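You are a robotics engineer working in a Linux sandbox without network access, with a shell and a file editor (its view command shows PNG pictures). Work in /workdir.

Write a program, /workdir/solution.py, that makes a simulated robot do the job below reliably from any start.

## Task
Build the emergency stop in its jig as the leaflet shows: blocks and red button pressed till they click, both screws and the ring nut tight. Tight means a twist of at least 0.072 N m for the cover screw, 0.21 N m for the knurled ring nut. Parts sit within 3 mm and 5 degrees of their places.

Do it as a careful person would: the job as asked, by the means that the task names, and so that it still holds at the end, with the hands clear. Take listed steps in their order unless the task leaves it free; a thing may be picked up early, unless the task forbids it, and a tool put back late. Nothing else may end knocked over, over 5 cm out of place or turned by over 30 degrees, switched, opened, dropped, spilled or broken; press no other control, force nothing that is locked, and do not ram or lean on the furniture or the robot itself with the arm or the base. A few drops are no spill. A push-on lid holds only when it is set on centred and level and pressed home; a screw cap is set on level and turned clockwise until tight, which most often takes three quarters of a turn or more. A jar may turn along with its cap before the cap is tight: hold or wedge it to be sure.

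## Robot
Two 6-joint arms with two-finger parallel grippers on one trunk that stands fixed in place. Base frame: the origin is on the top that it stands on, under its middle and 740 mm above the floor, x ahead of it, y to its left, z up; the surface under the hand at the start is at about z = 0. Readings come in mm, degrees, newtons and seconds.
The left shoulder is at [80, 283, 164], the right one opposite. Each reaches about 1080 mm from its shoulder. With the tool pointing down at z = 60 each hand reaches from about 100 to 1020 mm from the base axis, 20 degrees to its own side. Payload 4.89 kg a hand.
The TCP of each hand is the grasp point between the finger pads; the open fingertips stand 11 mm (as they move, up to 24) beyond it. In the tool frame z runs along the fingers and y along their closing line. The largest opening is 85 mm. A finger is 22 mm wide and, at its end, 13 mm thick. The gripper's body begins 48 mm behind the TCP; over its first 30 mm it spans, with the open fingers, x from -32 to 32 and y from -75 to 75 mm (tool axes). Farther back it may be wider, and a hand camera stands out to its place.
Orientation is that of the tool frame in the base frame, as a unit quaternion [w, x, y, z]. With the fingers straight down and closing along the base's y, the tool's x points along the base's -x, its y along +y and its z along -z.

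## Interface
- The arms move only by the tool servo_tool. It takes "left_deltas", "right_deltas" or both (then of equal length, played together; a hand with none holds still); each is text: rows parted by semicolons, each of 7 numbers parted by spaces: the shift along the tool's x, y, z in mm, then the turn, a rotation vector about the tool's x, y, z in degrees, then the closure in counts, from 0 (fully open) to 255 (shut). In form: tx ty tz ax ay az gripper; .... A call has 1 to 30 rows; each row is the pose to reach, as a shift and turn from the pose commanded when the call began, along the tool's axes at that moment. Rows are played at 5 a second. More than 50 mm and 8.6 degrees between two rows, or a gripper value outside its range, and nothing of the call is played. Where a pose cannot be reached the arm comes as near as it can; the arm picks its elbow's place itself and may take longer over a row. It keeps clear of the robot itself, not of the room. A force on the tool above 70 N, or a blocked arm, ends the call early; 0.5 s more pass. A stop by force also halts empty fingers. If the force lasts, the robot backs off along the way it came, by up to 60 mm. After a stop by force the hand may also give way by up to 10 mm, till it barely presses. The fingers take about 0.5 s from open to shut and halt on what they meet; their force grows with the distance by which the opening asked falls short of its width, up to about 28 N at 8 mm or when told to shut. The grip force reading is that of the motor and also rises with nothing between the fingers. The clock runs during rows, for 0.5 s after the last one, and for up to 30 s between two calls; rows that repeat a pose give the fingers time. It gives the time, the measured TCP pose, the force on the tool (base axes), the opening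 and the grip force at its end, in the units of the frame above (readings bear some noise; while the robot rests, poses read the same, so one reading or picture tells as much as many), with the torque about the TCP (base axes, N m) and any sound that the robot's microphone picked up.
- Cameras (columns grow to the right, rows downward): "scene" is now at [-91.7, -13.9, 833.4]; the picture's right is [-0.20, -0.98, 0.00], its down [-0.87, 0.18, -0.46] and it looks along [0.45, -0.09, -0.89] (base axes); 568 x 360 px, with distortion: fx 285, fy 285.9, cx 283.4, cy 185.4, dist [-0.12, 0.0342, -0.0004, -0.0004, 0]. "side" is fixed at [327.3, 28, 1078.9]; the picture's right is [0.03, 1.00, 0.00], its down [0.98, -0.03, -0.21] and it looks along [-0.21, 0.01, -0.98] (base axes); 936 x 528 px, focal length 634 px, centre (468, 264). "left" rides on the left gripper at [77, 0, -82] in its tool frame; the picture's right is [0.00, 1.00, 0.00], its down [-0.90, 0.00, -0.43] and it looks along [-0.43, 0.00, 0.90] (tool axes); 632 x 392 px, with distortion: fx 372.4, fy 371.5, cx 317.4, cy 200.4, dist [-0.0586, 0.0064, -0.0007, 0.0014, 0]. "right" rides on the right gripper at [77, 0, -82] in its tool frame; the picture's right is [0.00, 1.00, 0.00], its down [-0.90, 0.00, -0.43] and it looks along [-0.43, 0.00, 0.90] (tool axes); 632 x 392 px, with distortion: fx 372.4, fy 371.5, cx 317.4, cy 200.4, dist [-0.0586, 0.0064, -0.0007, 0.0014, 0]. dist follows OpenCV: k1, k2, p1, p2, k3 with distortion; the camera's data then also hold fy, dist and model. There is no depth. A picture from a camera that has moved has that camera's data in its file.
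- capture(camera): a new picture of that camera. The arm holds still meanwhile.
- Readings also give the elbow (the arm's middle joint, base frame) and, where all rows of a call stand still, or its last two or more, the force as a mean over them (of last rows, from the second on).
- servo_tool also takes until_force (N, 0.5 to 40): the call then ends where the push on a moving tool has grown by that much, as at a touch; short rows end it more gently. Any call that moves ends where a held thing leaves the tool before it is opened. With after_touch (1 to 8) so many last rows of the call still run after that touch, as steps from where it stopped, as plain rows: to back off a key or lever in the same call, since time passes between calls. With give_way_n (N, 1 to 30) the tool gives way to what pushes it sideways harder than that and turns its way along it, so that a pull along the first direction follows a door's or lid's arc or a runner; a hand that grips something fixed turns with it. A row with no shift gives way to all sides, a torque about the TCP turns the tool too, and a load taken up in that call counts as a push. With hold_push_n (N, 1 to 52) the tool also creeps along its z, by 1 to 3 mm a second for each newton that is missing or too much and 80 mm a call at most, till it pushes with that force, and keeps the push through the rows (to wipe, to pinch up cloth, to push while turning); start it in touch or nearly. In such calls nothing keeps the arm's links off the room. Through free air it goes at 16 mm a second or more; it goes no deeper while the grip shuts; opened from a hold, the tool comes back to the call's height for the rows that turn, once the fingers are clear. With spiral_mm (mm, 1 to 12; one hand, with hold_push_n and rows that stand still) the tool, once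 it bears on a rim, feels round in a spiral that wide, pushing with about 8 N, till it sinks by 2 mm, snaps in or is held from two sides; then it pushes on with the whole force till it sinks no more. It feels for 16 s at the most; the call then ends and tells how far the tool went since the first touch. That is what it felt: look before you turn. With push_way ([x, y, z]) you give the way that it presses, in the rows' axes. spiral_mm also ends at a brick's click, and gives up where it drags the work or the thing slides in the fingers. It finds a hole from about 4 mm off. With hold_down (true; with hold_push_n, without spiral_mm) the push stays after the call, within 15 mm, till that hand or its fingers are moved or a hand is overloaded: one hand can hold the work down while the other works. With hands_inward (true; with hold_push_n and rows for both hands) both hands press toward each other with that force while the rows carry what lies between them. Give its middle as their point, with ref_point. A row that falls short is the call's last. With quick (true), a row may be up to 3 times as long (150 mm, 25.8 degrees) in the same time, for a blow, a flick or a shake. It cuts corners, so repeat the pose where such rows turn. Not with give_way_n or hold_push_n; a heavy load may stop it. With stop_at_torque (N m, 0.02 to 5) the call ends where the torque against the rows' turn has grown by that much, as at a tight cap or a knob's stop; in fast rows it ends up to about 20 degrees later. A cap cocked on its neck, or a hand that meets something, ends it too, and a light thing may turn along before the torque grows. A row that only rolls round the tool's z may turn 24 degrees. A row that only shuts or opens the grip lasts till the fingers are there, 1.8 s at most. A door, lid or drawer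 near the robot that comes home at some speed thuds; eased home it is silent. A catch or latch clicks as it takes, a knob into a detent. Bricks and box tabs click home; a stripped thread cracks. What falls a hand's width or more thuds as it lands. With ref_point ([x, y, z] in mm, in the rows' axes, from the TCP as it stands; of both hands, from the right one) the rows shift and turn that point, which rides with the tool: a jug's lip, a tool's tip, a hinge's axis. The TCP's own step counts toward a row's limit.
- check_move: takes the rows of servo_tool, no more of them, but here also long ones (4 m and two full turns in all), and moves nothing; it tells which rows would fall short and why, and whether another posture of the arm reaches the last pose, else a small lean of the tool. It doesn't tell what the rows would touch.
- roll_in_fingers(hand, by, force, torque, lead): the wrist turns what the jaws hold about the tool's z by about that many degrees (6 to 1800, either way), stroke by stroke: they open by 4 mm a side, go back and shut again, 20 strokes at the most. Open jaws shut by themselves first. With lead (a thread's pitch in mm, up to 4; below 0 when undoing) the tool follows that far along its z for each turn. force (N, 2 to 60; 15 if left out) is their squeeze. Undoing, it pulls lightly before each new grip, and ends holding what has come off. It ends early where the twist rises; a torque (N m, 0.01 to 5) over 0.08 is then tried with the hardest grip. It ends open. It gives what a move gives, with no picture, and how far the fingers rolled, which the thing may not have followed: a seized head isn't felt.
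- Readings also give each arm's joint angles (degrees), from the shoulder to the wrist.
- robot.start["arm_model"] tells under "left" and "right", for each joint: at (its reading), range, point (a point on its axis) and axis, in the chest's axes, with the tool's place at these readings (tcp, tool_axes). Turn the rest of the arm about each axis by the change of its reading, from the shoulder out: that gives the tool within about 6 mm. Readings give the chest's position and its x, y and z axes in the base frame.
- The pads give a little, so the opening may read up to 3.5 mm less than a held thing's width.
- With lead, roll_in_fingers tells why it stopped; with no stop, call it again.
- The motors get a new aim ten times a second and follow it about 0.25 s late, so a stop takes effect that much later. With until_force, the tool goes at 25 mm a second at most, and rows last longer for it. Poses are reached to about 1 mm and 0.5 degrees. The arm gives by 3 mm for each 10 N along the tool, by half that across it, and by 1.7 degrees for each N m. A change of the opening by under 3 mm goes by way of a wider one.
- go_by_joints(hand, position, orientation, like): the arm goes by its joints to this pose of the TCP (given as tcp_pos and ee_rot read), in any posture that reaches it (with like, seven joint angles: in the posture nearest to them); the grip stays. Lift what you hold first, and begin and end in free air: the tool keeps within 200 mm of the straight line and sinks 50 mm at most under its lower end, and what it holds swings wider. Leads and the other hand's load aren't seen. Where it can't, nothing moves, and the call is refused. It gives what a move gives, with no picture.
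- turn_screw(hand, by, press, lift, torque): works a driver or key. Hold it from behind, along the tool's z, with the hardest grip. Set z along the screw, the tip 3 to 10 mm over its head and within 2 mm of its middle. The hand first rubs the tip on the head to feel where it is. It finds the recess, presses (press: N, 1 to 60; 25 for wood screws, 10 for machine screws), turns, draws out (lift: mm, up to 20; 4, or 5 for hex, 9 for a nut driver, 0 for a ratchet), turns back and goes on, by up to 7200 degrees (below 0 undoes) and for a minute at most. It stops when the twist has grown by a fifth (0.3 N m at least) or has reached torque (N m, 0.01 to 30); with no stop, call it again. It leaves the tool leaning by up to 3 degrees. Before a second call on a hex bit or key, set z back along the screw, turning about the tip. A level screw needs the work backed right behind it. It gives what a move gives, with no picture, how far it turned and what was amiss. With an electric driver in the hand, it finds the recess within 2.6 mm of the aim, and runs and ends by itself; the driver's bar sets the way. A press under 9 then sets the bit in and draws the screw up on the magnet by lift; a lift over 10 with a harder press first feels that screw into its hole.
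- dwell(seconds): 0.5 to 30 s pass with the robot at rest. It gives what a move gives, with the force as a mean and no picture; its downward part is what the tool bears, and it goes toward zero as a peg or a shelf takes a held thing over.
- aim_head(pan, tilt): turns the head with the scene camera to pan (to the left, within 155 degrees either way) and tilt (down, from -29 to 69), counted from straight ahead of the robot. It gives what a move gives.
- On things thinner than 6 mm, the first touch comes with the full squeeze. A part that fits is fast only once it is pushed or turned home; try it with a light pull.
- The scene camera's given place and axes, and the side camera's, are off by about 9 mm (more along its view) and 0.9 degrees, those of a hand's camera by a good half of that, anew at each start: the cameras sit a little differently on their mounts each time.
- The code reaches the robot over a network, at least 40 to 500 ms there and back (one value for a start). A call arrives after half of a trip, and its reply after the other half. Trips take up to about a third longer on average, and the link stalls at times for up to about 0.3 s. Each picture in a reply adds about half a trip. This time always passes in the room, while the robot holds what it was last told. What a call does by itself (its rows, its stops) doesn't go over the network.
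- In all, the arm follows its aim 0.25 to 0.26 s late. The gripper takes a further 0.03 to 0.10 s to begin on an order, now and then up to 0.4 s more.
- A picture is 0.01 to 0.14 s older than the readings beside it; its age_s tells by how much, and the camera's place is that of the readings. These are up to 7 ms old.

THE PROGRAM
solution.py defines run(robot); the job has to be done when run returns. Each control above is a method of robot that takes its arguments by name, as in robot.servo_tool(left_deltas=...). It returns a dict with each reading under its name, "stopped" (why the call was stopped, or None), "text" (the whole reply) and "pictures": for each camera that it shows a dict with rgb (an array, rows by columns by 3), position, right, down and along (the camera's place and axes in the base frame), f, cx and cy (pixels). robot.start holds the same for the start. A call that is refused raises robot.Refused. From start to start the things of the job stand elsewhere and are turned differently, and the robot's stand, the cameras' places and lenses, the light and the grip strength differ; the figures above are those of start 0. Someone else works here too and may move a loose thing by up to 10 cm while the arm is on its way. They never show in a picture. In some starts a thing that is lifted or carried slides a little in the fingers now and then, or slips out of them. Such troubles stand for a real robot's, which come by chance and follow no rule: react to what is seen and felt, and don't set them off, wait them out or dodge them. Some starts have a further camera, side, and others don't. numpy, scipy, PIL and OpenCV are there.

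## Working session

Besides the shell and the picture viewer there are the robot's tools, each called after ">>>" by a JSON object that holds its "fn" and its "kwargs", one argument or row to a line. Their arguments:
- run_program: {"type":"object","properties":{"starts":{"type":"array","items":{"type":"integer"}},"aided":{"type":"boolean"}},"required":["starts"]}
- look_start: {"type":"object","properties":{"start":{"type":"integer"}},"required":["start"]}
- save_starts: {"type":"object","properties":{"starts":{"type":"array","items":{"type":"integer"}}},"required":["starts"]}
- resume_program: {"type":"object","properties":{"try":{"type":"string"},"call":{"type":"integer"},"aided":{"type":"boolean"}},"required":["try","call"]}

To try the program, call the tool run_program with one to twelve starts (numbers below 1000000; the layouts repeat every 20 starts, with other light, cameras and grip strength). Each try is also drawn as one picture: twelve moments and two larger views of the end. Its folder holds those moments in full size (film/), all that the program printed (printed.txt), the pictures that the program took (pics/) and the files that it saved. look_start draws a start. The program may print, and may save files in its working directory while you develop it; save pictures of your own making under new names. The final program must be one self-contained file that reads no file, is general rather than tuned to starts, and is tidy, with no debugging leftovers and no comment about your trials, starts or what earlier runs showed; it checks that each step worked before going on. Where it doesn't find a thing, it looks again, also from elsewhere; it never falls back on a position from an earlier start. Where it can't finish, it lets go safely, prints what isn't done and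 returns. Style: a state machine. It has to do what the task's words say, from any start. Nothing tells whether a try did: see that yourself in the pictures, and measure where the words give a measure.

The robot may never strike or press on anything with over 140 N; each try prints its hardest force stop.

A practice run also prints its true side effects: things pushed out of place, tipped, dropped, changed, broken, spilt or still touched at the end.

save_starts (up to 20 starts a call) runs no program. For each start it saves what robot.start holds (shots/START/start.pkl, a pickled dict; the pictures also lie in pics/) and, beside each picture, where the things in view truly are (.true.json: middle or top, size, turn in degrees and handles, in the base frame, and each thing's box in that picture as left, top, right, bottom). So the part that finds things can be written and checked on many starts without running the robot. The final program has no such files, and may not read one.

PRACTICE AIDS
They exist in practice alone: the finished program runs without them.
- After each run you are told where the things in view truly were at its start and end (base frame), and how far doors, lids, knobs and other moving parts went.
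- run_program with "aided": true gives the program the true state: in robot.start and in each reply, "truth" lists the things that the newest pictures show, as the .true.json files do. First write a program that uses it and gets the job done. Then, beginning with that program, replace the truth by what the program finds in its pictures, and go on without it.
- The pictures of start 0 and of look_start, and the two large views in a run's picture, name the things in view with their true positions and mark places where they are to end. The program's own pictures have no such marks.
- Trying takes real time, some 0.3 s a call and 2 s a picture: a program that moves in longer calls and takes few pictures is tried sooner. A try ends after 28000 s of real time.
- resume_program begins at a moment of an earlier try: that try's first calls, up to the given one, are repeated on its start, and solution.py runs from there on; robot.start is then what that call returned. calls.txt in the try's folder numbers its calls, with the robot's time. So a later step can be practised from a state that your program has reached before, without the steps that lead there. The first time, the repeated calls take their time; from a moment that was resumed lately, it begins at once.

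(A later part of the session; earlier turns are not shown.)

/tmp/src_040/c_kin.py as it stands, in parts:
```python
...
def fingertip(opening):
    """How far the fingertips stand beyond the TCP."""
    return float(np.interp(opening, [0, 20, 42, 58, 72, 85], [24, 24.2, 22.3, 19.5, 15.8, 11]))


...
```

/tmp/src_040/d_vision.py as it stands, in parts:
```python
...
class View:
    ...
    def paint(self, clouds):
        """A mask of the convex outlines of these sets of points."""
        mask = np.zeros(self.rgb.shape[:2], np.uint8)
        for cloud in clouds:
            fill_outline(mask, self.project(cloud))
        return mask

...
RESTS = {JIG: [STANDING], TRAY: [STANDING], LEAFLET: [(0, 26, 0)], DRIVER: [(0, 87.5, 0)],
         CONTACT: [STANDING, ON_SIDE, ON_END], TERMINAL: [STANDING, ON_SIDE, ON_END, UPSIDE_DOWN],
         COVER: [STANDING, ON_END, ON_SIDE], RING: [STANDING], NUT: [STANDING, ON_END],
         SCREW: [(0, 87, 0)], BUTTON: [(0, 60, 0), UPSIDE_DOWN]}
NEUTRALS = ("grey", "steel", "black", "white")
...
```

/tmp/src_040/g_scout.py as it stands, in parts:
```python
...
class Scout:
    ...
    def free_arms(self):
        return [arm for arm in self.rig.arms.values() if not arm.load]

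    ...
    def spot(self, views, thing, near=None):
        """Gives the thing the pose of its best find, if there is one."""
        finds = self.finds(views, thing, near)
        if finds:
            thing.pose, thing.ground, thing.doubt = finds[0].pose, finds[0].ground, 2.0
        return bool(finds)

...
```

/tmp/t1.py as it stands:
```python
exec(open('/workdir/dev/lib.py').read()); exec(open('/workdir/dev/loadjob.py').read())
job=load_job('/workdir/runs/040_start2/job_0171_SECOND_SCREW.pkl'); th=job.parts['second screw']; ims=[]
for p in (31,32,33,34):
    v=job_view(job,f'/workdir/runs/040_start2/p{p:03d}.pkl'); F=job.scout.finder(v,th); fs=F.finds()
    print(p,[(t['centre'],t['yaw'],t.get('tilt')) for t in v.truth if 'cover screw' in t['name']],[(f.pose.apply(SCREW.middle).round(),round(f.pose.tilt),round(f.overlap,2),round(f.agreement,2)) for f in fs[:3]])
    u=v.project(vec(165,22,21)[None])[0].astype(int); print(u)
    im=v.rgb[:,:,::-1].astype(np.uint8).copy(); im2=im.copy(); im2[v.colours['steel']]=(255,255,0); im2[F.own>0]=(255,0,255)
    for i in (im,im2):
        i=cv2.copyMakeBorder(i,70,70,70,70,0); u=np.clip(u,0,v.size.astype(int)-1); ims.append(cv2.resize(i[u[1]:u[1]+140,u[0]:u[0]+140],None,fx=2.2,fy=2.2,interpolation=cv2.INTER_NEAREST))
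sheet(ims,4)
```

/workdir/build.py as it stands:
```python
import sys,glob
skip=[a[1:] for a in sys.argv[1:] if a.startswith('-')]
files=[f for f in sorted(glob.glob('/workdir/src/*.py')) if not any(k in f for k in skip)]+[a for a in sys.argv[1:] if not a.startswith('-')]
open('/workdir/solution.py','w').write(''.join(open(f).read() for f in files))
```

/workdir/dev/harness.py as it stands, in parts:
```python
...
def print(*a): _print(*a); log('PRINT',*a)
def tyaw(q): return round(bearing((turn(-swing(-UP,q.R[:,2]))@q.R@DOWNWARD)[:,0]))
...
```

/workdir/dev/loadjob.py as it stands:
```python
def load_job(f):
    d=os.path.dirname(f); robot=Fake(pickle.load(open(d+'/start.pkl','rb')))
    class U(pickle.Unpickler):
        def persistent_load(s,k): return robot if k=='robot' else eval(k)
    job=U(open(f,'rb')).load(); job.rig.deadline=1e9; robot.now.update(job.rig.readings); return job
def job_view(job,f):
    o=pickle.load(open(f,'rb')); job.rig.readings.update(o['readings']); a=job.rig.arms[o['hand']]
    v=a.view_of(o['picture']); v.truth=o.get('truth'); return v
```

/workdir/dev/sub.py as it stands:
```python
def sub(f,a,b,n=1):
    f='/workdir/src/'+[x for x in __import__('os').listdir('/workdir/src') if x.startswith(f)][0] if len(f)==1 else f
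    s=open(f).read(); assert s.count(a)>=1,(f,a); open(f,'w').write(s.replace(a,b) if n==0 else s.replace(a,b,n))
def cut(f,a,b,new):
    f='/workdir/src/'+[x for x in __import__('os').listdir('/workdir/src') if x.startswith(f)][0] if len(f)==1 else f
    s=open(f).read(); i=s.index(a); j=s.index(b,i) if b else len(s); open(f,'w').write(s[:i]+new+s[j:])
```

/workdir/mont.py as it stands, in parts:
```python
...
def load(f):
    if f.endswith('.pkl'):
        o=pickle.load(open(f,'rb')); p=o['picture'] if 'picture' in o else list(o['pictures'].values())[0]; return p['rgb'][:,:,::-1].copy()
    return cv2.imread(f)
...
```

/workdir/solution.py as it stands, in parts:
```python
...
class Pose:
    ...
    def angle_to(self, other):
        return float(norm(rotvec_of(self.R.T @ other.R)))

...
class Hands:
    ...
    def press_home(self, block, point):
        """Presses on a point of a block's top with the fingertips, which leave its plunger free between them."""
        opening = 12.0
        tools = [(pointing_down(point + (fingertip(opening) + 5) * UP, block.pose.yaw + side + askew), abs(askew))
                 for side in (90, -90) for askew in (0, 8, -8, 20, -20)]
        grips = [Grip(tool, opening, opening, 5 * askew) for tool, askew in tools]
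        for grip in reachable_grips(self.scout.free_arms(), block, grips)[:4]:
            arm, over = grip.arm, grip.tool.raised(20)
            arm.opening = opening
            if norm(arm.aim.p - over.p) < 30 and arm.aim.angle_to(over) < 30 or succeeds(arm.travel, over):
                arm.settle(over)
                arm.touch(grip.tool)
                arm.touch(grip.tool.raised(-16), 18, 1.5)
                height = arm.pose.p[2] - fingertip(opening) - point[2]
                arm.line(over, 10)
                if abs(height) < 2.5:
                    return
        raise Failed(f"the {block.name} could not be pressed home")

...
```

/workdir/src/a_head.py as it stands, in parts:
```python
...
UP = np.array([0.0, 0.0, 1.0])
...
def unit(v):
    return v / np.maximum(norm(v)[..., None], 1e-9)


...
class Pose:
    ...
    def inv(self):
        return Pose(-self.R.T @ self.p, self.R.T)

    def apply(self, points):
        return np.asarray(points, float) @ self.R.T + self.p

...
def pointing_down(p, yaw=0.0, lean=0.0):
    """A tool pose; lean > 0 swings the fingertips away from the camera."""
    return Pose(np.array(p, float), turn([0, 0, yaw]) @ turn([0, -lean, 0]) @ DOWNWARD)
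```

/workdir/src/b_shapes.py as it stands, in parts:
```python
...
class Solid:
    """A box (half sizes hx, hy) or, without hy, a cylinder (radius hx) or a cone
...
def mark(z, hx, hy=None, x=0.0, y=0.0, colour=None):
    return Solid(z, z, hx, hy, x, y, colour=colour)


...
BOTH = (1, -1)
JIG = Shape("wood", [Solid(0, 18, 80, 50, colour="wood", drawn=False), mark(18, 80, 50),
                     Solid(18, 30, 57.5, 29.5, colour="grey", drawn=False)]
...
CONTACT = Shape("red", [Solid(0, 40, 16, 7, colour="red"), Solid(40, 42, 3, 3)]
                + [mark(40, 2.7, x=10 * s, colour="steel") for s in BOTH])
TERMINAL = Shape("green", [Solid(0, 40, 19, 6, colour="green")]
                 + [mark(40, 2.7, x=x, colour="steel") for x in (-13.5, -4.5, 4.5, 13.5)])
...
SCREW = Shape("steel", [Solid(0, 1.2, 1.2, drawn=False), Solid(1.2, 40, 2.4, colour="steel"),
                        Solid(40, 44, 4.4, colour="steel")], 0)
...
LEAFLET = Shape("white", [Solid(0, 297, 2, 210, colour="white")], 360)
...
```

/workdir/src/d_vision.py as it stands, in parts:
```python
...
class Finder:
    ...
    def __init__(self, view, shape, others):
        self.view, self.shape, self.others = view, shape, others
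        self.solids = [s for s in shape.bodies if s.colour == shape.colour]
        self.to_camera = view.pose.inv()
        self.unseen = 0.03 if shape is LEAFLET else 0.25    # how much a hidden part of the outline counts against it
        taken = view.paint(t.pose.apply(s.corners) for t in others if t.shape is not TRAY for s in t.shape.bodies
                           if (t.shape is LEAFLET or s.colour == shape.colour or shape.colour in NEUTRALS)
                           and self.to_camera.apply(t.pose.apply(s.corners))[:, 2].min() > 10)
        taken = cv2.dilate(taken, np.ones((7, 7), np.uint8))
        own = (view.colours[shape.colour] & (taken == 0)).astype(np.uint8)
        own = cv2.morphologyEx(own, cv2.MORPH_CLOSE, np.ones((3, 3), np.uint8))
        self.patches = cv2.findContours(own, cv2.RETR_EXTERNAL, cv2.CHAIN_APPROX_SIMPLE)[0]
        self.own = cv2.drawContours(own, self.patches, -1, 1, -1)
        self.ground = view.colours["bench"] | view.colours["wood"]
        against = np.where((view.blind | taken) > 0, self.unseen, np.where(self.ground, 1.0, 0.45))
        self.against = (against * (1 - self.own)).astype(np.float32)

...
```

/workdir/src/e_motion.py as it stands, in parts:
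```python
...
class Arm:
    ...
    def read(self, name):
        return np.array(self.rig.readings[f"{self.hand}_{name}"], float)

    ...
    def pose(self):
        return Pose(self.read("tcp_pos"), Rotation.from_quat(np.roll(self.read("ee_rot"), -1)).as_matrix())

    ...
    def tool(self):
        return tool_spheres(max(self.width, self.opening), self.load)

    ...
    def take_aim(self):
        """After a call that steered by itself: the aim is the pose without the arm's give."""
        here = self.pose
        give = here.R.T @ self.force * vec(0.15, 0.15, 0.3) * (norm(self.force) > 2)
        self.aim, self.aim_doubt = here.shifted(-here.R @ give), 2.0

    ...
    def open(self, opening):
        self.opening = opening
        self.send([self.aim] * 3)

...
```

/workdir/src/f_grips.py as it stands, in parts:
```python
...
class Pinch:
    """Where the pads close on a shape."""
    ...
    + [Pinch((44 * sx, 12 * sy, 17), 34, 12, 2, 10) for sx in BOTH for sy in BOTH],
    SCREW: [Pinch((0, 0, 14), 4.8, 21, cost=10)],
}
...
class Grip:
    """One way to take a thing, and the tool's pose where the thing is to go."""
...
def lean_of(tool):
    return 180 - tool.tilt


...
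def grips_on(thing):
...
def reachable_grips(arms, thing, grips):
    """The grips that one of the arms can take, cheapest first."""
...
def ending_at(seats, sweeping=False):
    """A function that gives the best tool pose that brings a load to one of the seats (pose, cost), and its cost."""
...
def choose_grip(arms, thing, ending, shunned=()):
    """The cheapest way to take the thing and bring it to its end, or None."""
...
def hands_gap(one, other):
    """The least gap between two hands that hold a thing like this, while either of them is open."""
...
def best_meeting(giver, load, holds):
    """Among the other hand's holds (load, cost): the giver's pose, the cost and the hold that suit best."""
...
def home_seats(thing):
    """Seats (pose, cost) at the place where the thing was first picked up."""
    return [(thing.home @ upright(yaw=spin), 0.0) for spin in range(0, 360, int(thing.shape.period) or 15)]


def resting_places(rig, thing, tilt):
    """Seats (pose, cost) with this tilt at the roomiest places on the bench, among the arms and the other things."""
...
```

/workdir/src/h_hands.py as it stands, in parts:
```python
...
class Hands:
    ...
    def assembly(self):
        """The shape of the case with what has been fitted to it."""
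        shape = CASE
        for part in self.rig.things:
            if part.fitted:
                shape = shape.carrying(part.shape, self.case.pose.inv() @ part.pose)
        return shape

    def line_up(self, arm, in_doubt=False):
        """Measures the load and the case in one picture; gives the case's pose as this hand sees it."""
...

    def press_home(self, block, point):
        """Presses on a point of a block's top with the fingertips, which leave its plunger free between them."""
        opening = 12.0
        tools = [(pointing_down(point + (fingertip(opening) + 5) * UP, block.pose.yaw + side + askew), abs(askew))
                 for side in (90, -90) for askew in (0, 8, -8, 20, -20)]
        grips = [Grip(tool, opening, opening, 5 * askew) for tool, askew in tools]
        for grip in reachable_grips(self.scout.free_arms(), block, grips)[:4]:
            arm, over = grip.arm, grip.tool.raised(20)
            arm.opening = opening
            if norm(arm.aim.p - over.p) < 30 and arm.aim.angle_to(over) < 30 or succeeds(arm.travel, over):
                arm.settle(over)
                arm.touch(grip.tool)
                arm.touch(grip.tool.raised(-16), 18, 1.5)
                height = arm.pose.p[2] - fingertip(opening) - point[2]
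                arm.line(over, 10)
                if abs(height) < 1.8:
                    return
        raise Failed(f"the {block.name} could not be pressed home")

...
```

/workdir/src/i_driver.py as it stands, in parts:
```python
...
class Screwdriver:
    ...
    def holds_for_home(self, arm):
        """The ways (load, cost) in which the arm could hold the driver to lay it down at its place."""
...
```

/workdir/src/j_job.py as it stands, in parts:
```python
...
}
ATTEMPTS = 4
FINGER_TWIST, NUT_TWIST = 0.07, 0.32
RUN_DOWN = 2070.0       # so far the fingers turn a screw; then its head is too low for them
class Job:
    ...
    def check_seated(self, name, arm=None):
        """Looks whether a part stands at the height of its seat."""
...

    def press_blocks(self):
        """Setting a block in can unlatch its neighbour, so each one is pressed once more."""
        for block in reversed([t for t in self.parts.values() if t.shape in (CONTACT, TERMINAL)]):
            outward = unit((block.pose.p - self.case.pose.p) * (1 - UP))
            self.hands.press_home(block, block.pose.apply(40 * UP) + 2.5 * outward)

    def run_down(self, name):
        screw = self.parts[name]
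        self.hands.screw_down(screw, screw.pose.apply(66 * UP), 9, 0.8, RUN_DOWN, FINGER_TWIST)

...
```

View /workdir/v/a.png

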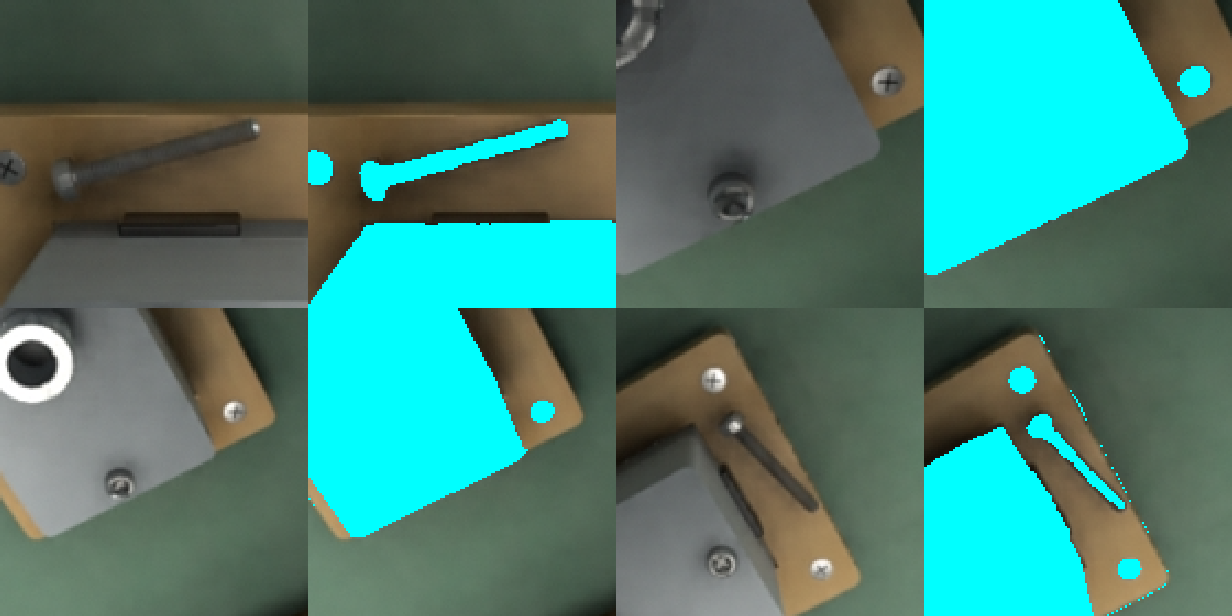

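```bash
cd /workdir && export OMP_NUM_THREADS=1 OPENBLAS_NUM_THREADS=1 && cat > /tmp/e3.py <<'EOF'
exec(open('/workdir/dev/sub.py').read())
cut('d', '''        taken = view.paint(t.pose.apply(s.corners) for t in others''', '''        taken = cv2.dilate(taken''', '''        alike = [t.pose.apply(s.corners) for t in others for s in t.shape.solids
                 if t.shape is LEAFLET or s.colour == shape.colour or (shape.colour in NEUTRALS and s.colour != "wood")]
        taken = view.paint(corners for corners in alike if self.to_camera.apply(corners)[:, 2].min() > 10)
''')
sub('b', 'Solid(0, 18, 80, 50, colour="wood", drawn=False), mark(18, 80, 50),', 'Solid(0, 18, 80, 50, colour="wood", drawn=False), mark(18, 80, 50, colour="wood"),')
sub('f', '''    SCREW: [Pinch((0, 0, 14), 4.8, 21, cost=10)],''', '''    SCREW: [Pinch((0, 0, 14), 4.8, 21, cost=10), Pinch((0, 0, 6), 4.8, 21, cost=40)]
    + [Pinch((0, y, 22), 44, 19, 2, 80 + 2 * abs(y)) for y in (0, 6, -6)],''')
EOF
python3 /tmp/e3.py; cat >> /tmp/t1.py <<'EOF'
v=job_view(job,f'/workdir/runs/040_start2/p031.pkl'); print(job.scout.spot([v],th)); th.doubt=1
for a in job.rig.arms.values(): a.take_aim()
for g in reachable_grips(list(job.rig.arms.values()),th,grips_on(th))[:8]: print(g.arm.hand,g.tool.p,tyaw(g.tool),lean_of(g.tool),g.width,g.opening,g.cost, th.pose.inv().apply(g.tool.apply([0,0,fingertip(g.width)])), g.tool.inv().apply(th.middle))
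t=time.time(); g=choose_grip(list(job.rig.arms.values()),th,ending_at(resting_places(job.rig,th,RESTS[SCREW][0]))); print(g and (g.cost,g.end.p),time.time()-t)
EOF
python3 /tmp/t1.py
```

```text
31 [([170.0, -1.0, 46.0], -150.0, 0), ([165.0, 22.0, 21.0], -73.0, 86)] [(array([165.,  23.,  21.]), 87, 0.71, 0.67), (array([163.,  22.,  21.]), 87, 0.63, 0.52)]
[276 117]
32 [([170.0, -1.0, 46.0], -150.0, 0), ([165.0, 22.0, 21.0], -73.0, 86)] []
[378 229]
33 [([170.0, -1.0, 46.0], -150.0, 0), ([165.0, 22.0, 21.0], -73.0, 86)] []
[360 217]
34 [([170.0, -1.0, 46.0], -150.0, 0), ([165.0, 22.0, 21.0], -73.0, 86)] [(array([165.,  22.,  21.]), 87, 0.63, 0.85), (array([161.,  21.,  21.]), 87, 0.54, 0.53)]
[352 144]
True
left [165.48  22.62  41.45] 103 0.0 44 62.0 90.49885231954435 [ 1.98 -0.   21.9 ] [ 0.    0.   19.96]
left [165.48  22.62  41.45] -77 1.2074182791366184e-06 44 62.0 90.49885231954435 [ 1.98 -0.   21.9 ] [ 0.    0.   19.96]
right [165.48  22.62  41.45] 103 0.0 44 62.0 97.84859877750067 [ 1.98 -0.   21.9 ] [ 0.    0.   19.96]
right [165.48  22.62  41.45] -77 1.2074182791366184e-06 44 62.0 97.84859877750067 [ 1.98 -0.   21.9 ] [ 0.    0.   19.96]
left [164.09  28.46  41.45] 103 0.0 44 62.0 98.51462673839785 [ 1.98 -6.   21.9 ] [ 6.    0.   19.96]
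left [164.09  28.46  41.45] -77 1.2074182791366184e-06 44 62.0 98.51462673839787 [ 1.98 -6.   21.9 ] [-6.    0.   19.96]
left [166.87  16.79  41.45] 103 0.0 44 62.0 105.25558046727218 [ 1.98  6.   21.9 ] [-6.    0.   19.96]
left [166.87  16.79  41.45] -77 1.2074182791366184e-06 44 62.0 105.25558046727218 [ 1.98  6.   21.9 ] [ 6.    0.   19.96]
(np.float64(112.67794193876351), array([  80.  , -180.  ,   23.45])) 1.2550466060638428
```

```bash
cd /workdir && export OMP_NUM_THREADS=1 OPENBLAS_NUM_THREADS=1 && cat > /tmp/e4.py <<'EOF'
exec(open('/workdir/dev/sub.py').read())
cut('j', '''    def press_blocks(self):''', '''    def run_down(''', '''    def press_blocks(self):
        """Setting a block in can unlatch its neighbour, so each one is pressed once more."""
        for part in reversed(self.parts.values()):
            if part.shape in BLOCKS:
                self.hands.press_home(part)

''')
sub('j', '''        if part.fitted:
            return self.check_seated(name)
''', '''        if part.fitted:
            if part.shape in BLOCKS:
                self.hands.press_home(part)
            return self.check_seated(name)
''')
sub('j', '''ATTEMPTS = 4
''', '''BLOCKS = (CONTACT, TERMINAL)
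ATTEMPTS = 4
''')
sub('h', '''    def press_home(self, block, point):
        """Presses on a point of a block's top with the fingertips, which leave its plunger free between them."""
        opening = 12.0
''', '''    def press_home(self, block):
        """Presses on a block's top with the fingertips, which leave its plunger and its neighbours free."""
        opening = 12.0
        point = block.pose.apply(40 * UP) + 2.5 * unit((block.pose.p - self.case.pose.p) * (1 - UP))
''')
EOF
python3 /tmp/e4.py; cat dev/dry.py; cat > /tmp/t2.py <<'EOF'
exec(open('/workdir/dev/lib.py').read()); exec(open('/workdir/dev/loadjob.py').read())
for f in sorted(glob.glob('/workdir/runs/040_*/job_*_COVER.pkl')):
    job=load_job(f); out=[]
    for n in ('terminal block','second contact block','first contact block'):
        block=job.parts[n]; opening=12.
        point = block.pose.apply(40 * UP) + 2.5 * unit((block.pose.p - job.case.pose.p) * (1 - UP))
        tools = [(pointing_down(point + (fingertip(opening) + 5) * UP, block.pose.yaw + side + askew), abs(askew)) for side in (90, -90) for askew in (0, 8, -8, 20, -20)]
        gs=reachable_grips(job.scout.free_arms(), block, [Grip(tool, opening, opening, 5 * askew) for tool, askew in tools])
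        out.append([(g.arm.hand[0],tyaw(g.tool),round(g.cost)) for g in gs[:3]])
    print(f.split('/')[3],out)
for f in sorted(glob.glob('/workdir/runs/040_*/job_*_RETURN_DRIVER.pkl')):
    job=load_job(f); sd=job.screwdriver; arm=sd.holder
    if arm is None: continue
    t=time.time(); holds={arm.partner: sd.holds_for_home(arm.partner)+[(arm.load.before,90)]}
    pose,cost,hold=best_meeting(arm,arm.load,holds)
    print(f.split('/')[3],len(holds[arm.partner]),arm.load.pose.p,cost,hold and (hold.width,hold.pose.inv().p,hands_gap(arm.load,hold)),hold and ending_at(home_seats(sd.thing))(arm.partner,hold)[1],round(time.time()-t,1))
EOF
python3 /tmp/t2.py
```

```text
exec(open('/workdir/dev/lib.py').read())
import builtins
NOTE=[]
def close_on(arm,tool,load):
    arm.line(tool); arm.opening=0; arm.rig.robot.hold[arm.hand]=load.width; arm.open(0); arm.load=replace(load)
    if load.before: NOTE.append(f'pass{tool.p.round()}g{hands_gap(load,load.before):.0f}')
    return True
Hands.close_on=staticmethod(close_on)
Hands.measure_load=staticmethod(lambda arm:None)
Hands.line_up=lambda s,arm:s.case.pose
def press_in(s,arm,seat,bottom): arm.line(arm.aim.at_height(bottom)); return True
Hands.press_in=press_in
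Arm.look=lambda s:None
Scout.confirm=lambda s,v,t:setattr(t,'doubt',1.0)
def examine(s,t): NOTE.append("examine"); list(s.closeups(t.middle,(230,),3)); t.doubt=1.0
Scout.examine=examine
Scout.neighbour_moved=lambda *a:False
def locate(s,t): raise SystemExit('locate '+t.name)
Scout.locate=locate
Job.check_seated=lambda *a:None
Screwdriver.effort=lambda s,a:(0,0)
def tturn(s,arm,idle): arm.line(arm.aim.turned(-140*UP)); return True
Screwdriver.turn=tturn
_touch=Arm.touch
def touch(s,goal,force=3.0,step=4.0):
    if s.load and s.load.thing.shape is DRIVER and s.load.pose.R[2,2]<-.9 and step==1.5 and force==3: _touch(s,goal.at_height(68+182.5)); return True
    if s.load and force==3 and step==1.5: return _touch(s,goal.raised(4))
    return _touch(s,goal,force,step)
Arm.touch=touch
_cg=choose_grip
def choose_grip(arms,thing,*a):
    g=_cg(arms,thing,*a); NOTE.append(f"{thing.name.replace(' ','')[:9]}:"+(f'{g.arm.hand[0]}{lean_of(g.tool):.0f}>{lean_of(g.end):.0f}w{g.width}c{g.cost:.0f}' if g else 'NONE')); return g
_sd=Hands.set_down
def set_down(s,arm,pose): NOTE.append(f'down{pose.p.round()}'); _sd(s,arm,pose)
Hands.set_down=set_down
_su=succeeds
def succeeds(move,*a):
    try: move(*a)
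    except Blocked as e: NOTE.append(f'[{e}]'); return False
    return True
class Dry(Fake):
    def __init__(s,st): super().__init__(st); s.hold={'left':0,'right':0}
    def servo_tool(s,**kw):
        super().servo_tool(**kw)
        for h in SIDE:
            if s.now[h+'_width']<1: s.now[h+'_width']=s.hold[h]
        return dict(s.now)
    def roll_in_fingers(s,**kw): return {**s.now,'fingers rolled':kw['by'] if kw['lead']<1 else 10,'stopped':None if kw['lead']<1 else 'twist'}
def setup(s,move=None):
    rig0=load_rig(s); rob=Dry(rig0.robot.start); job=Job(rob); T=list(rig0.things)
    for t in job.rig.things:
        o=next(o for o in T if o.shape is t.shape); T.remove(o); t.pose,t.ground,t.doubt=o.pose,o.ground,2.0*t.loose
    job.rig.things+=T; job.rig.floor=0
    for t in T: t.doubt=5
    for a in job.rig.arms.values(): a.line(a.aim.at_height(430))
    for h,a in job.rig.arms.items(): a.travel(pointing_down([230,190*SIDE[h],480],180))
    job.step=Step.FIRST_CONTACT
    return job
if __name__=='__main__':
  for s in map(int,sys.argv[1:]):
    t0=time.time(); NOTE.clear(); job=setup(s)
    try: job.run()
    except SystemExit as e: print(e)
    print(s,job.rig.robot.n,job.rig.robot.rows,f'{time.time()-t0:.0f}s',' '.join(NOTE),flush=True)
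040_start102 [[('r', -90, 1), ('r', 90, 1), ('l', -90, 12)], [('r', -90, 1), ('r', 90, 1), ('l', -90, 12)], [('r', -90, 1), ('r', 90, 1), ('l', -90, 12)]]
040_start103 [[('r', 90, 14), ('r', -90, 14), ('l', 90, 24)], [('r', 90, 1), ('r', -90, 1), ('l', 90, 10)], [('r', -90, 4), ('r', 90, 4), ('l', -90, 14)]]
040_start108 [[('l', -90, 1), ('l', 90, 1), ('r', -90, 11)], [('l', -90, 1), ('l', 90, 1), ('r', -90, 10)], [('l', -90, 1), ('l', 90, 1), ('r', -90, 11)]]
040_start11 [[('l', -90, 1), ('l', 90, 1), ('r', -90, 9)], [('l', -90, 2), ('l', 90, 2), ('r', -90, 9)], [('l', -90, 1), ('l', 90, 1), ('r', -90, 10)]]
040_start117 [[('l', -90, 1), ('l', 90, 1), ('r', -90, 11)], [('l', 90, 1), ('l', -90, 1), ('r', 90, 10)], [('l', 90, 1), ('l', -90, 1), ('r', 90, 11)]]
040_start14 [[('r', 90, 1), ('r', -90, 1), ('l', 90, 16)], [('r', 90, 1), ('r', -90, 1), ('l', 90, 16)], [('r', 90, 1), ('r', -90, 1), ('l', 90, 16)]]
040_start16 [[('r', -90, 1), ('r', 90, 1), ('l', -90, 8)], [('r', 90, 1), ('r', -90, 1), ('l', 90, 9)], [('r', 90, 1), ('r', -90, 1), ('l', 90, 9)]]
040_start19 [[('r', 90, 14), ('r', -90, 14), ('l', 90, 23)], [('r', -90, 1), ('r', 90, 1), ('l', -90, 9)], [('r', -90, 5), ('r', 90, 5), ('l', -90, 13)]]
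040_start2 [[('r', -90, 1), ('r', 90, 1), ('l', -90, 9)], [('r', -90, 1), ('r', 90, 1), ('l', -90, 10)], [('r', -90, 1), ('r', 90, 1), ('l', -90, 10)]]
040_start3 [[('r', -90, 14), ('r', 90, 14), ('l', -90, 32)], [('r', 90, 1), ('r', -90, 1), ('l', 90, 17)], [('r', -90, 4), ('r', 90, 4), ('l', -90, 21)]]
040_start8 [[('l', -90, 1), ('l', 90, 1), ('r', -90, 11)], [('l', -90, 1), ('l', 90, 1), ('r', -90, 10)], [('l', -90, 1), ('l', 90, 1), ('r', -90, 11)]]
040_start103 49 [  0.74  -1.11 187.9 ] 12.26609237198354 (33, array([  0.  , -10.99, 140.48]), np.float64(18.514674171868343)) 3.9767112338115176 9.0
040_start11 49 [  3.44  -0.35 184.2 ] 16.687380915867163 (33, array([ 10.99,  -0.  , 140.48]), np.float64(10.316112161129329)) 8.596829688642213 9.5
040_start117 49 [  0.6   -2.06 180.5 ] 28.11907003340482 (33, array([ 10.82,   0.  , 142.  ]), np.float64(4.8256805238547535)) 18.558013218484035 6.3
040_start14 49 [  4.22   0.21 179.9 ] 57.57098380303172 (31.5, array([  0.  ,  10.99, 132.48]), np.float64(17.514661451241757)) 8.300621025337449 10.8
040_start16 49 [  0.55   0.6  174.9 ] 22.553107270925306 (33, array([  0.  ,  10.99, 140.48]), np.float64(2.4514958342511974)) 3.9767121713200346 8.2
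040_start19 49 [ -4.26   0.97 179.7 ] 22.200248543446904 (33, array([ -0.  ,  10.99, 140.48]), np.float64(11.468407397551815)) 8.2876902360712 8.3
040_start3 49 [  0.79   0.69 188.1 ] 14.071561708060567 (33, array([ -0.  ,  10.99, 140.48]), np.float64(17.682068776237955)) 3.9767099531510226 8.1
```

```bash
cd /workdir && cat > /tmp/e5.py <<'EOF'
exec(open('/workdir/dev/sub.py').read())
sub('h', '''        grips = [Grip(tool, opening, opening, 5 * askew) for tool, askew in tools]
        for grip in reachable_grips(self.scout.free_arms(), block, grips)[:4]:
''', '''        grips = reachable_grips(self.scout.free_arms(), block, [Grip(q, opening, opening, 5 * a) for q, a in tools])
        for grip in sorted(grips, key=lambda g: g.cost + 0.05 * g.arm.aim.angle_to(g.tool))[:4]:
''')
EOF
python3 /tmp/e5.py; python3 build.py dev/harness.py && python3 -c "import ast;ast.parse(open('solution.py').read())" && (python3 -m pyflakes solution.py 2>/dev/null | head -20; true)
```

```text
(no output)
```

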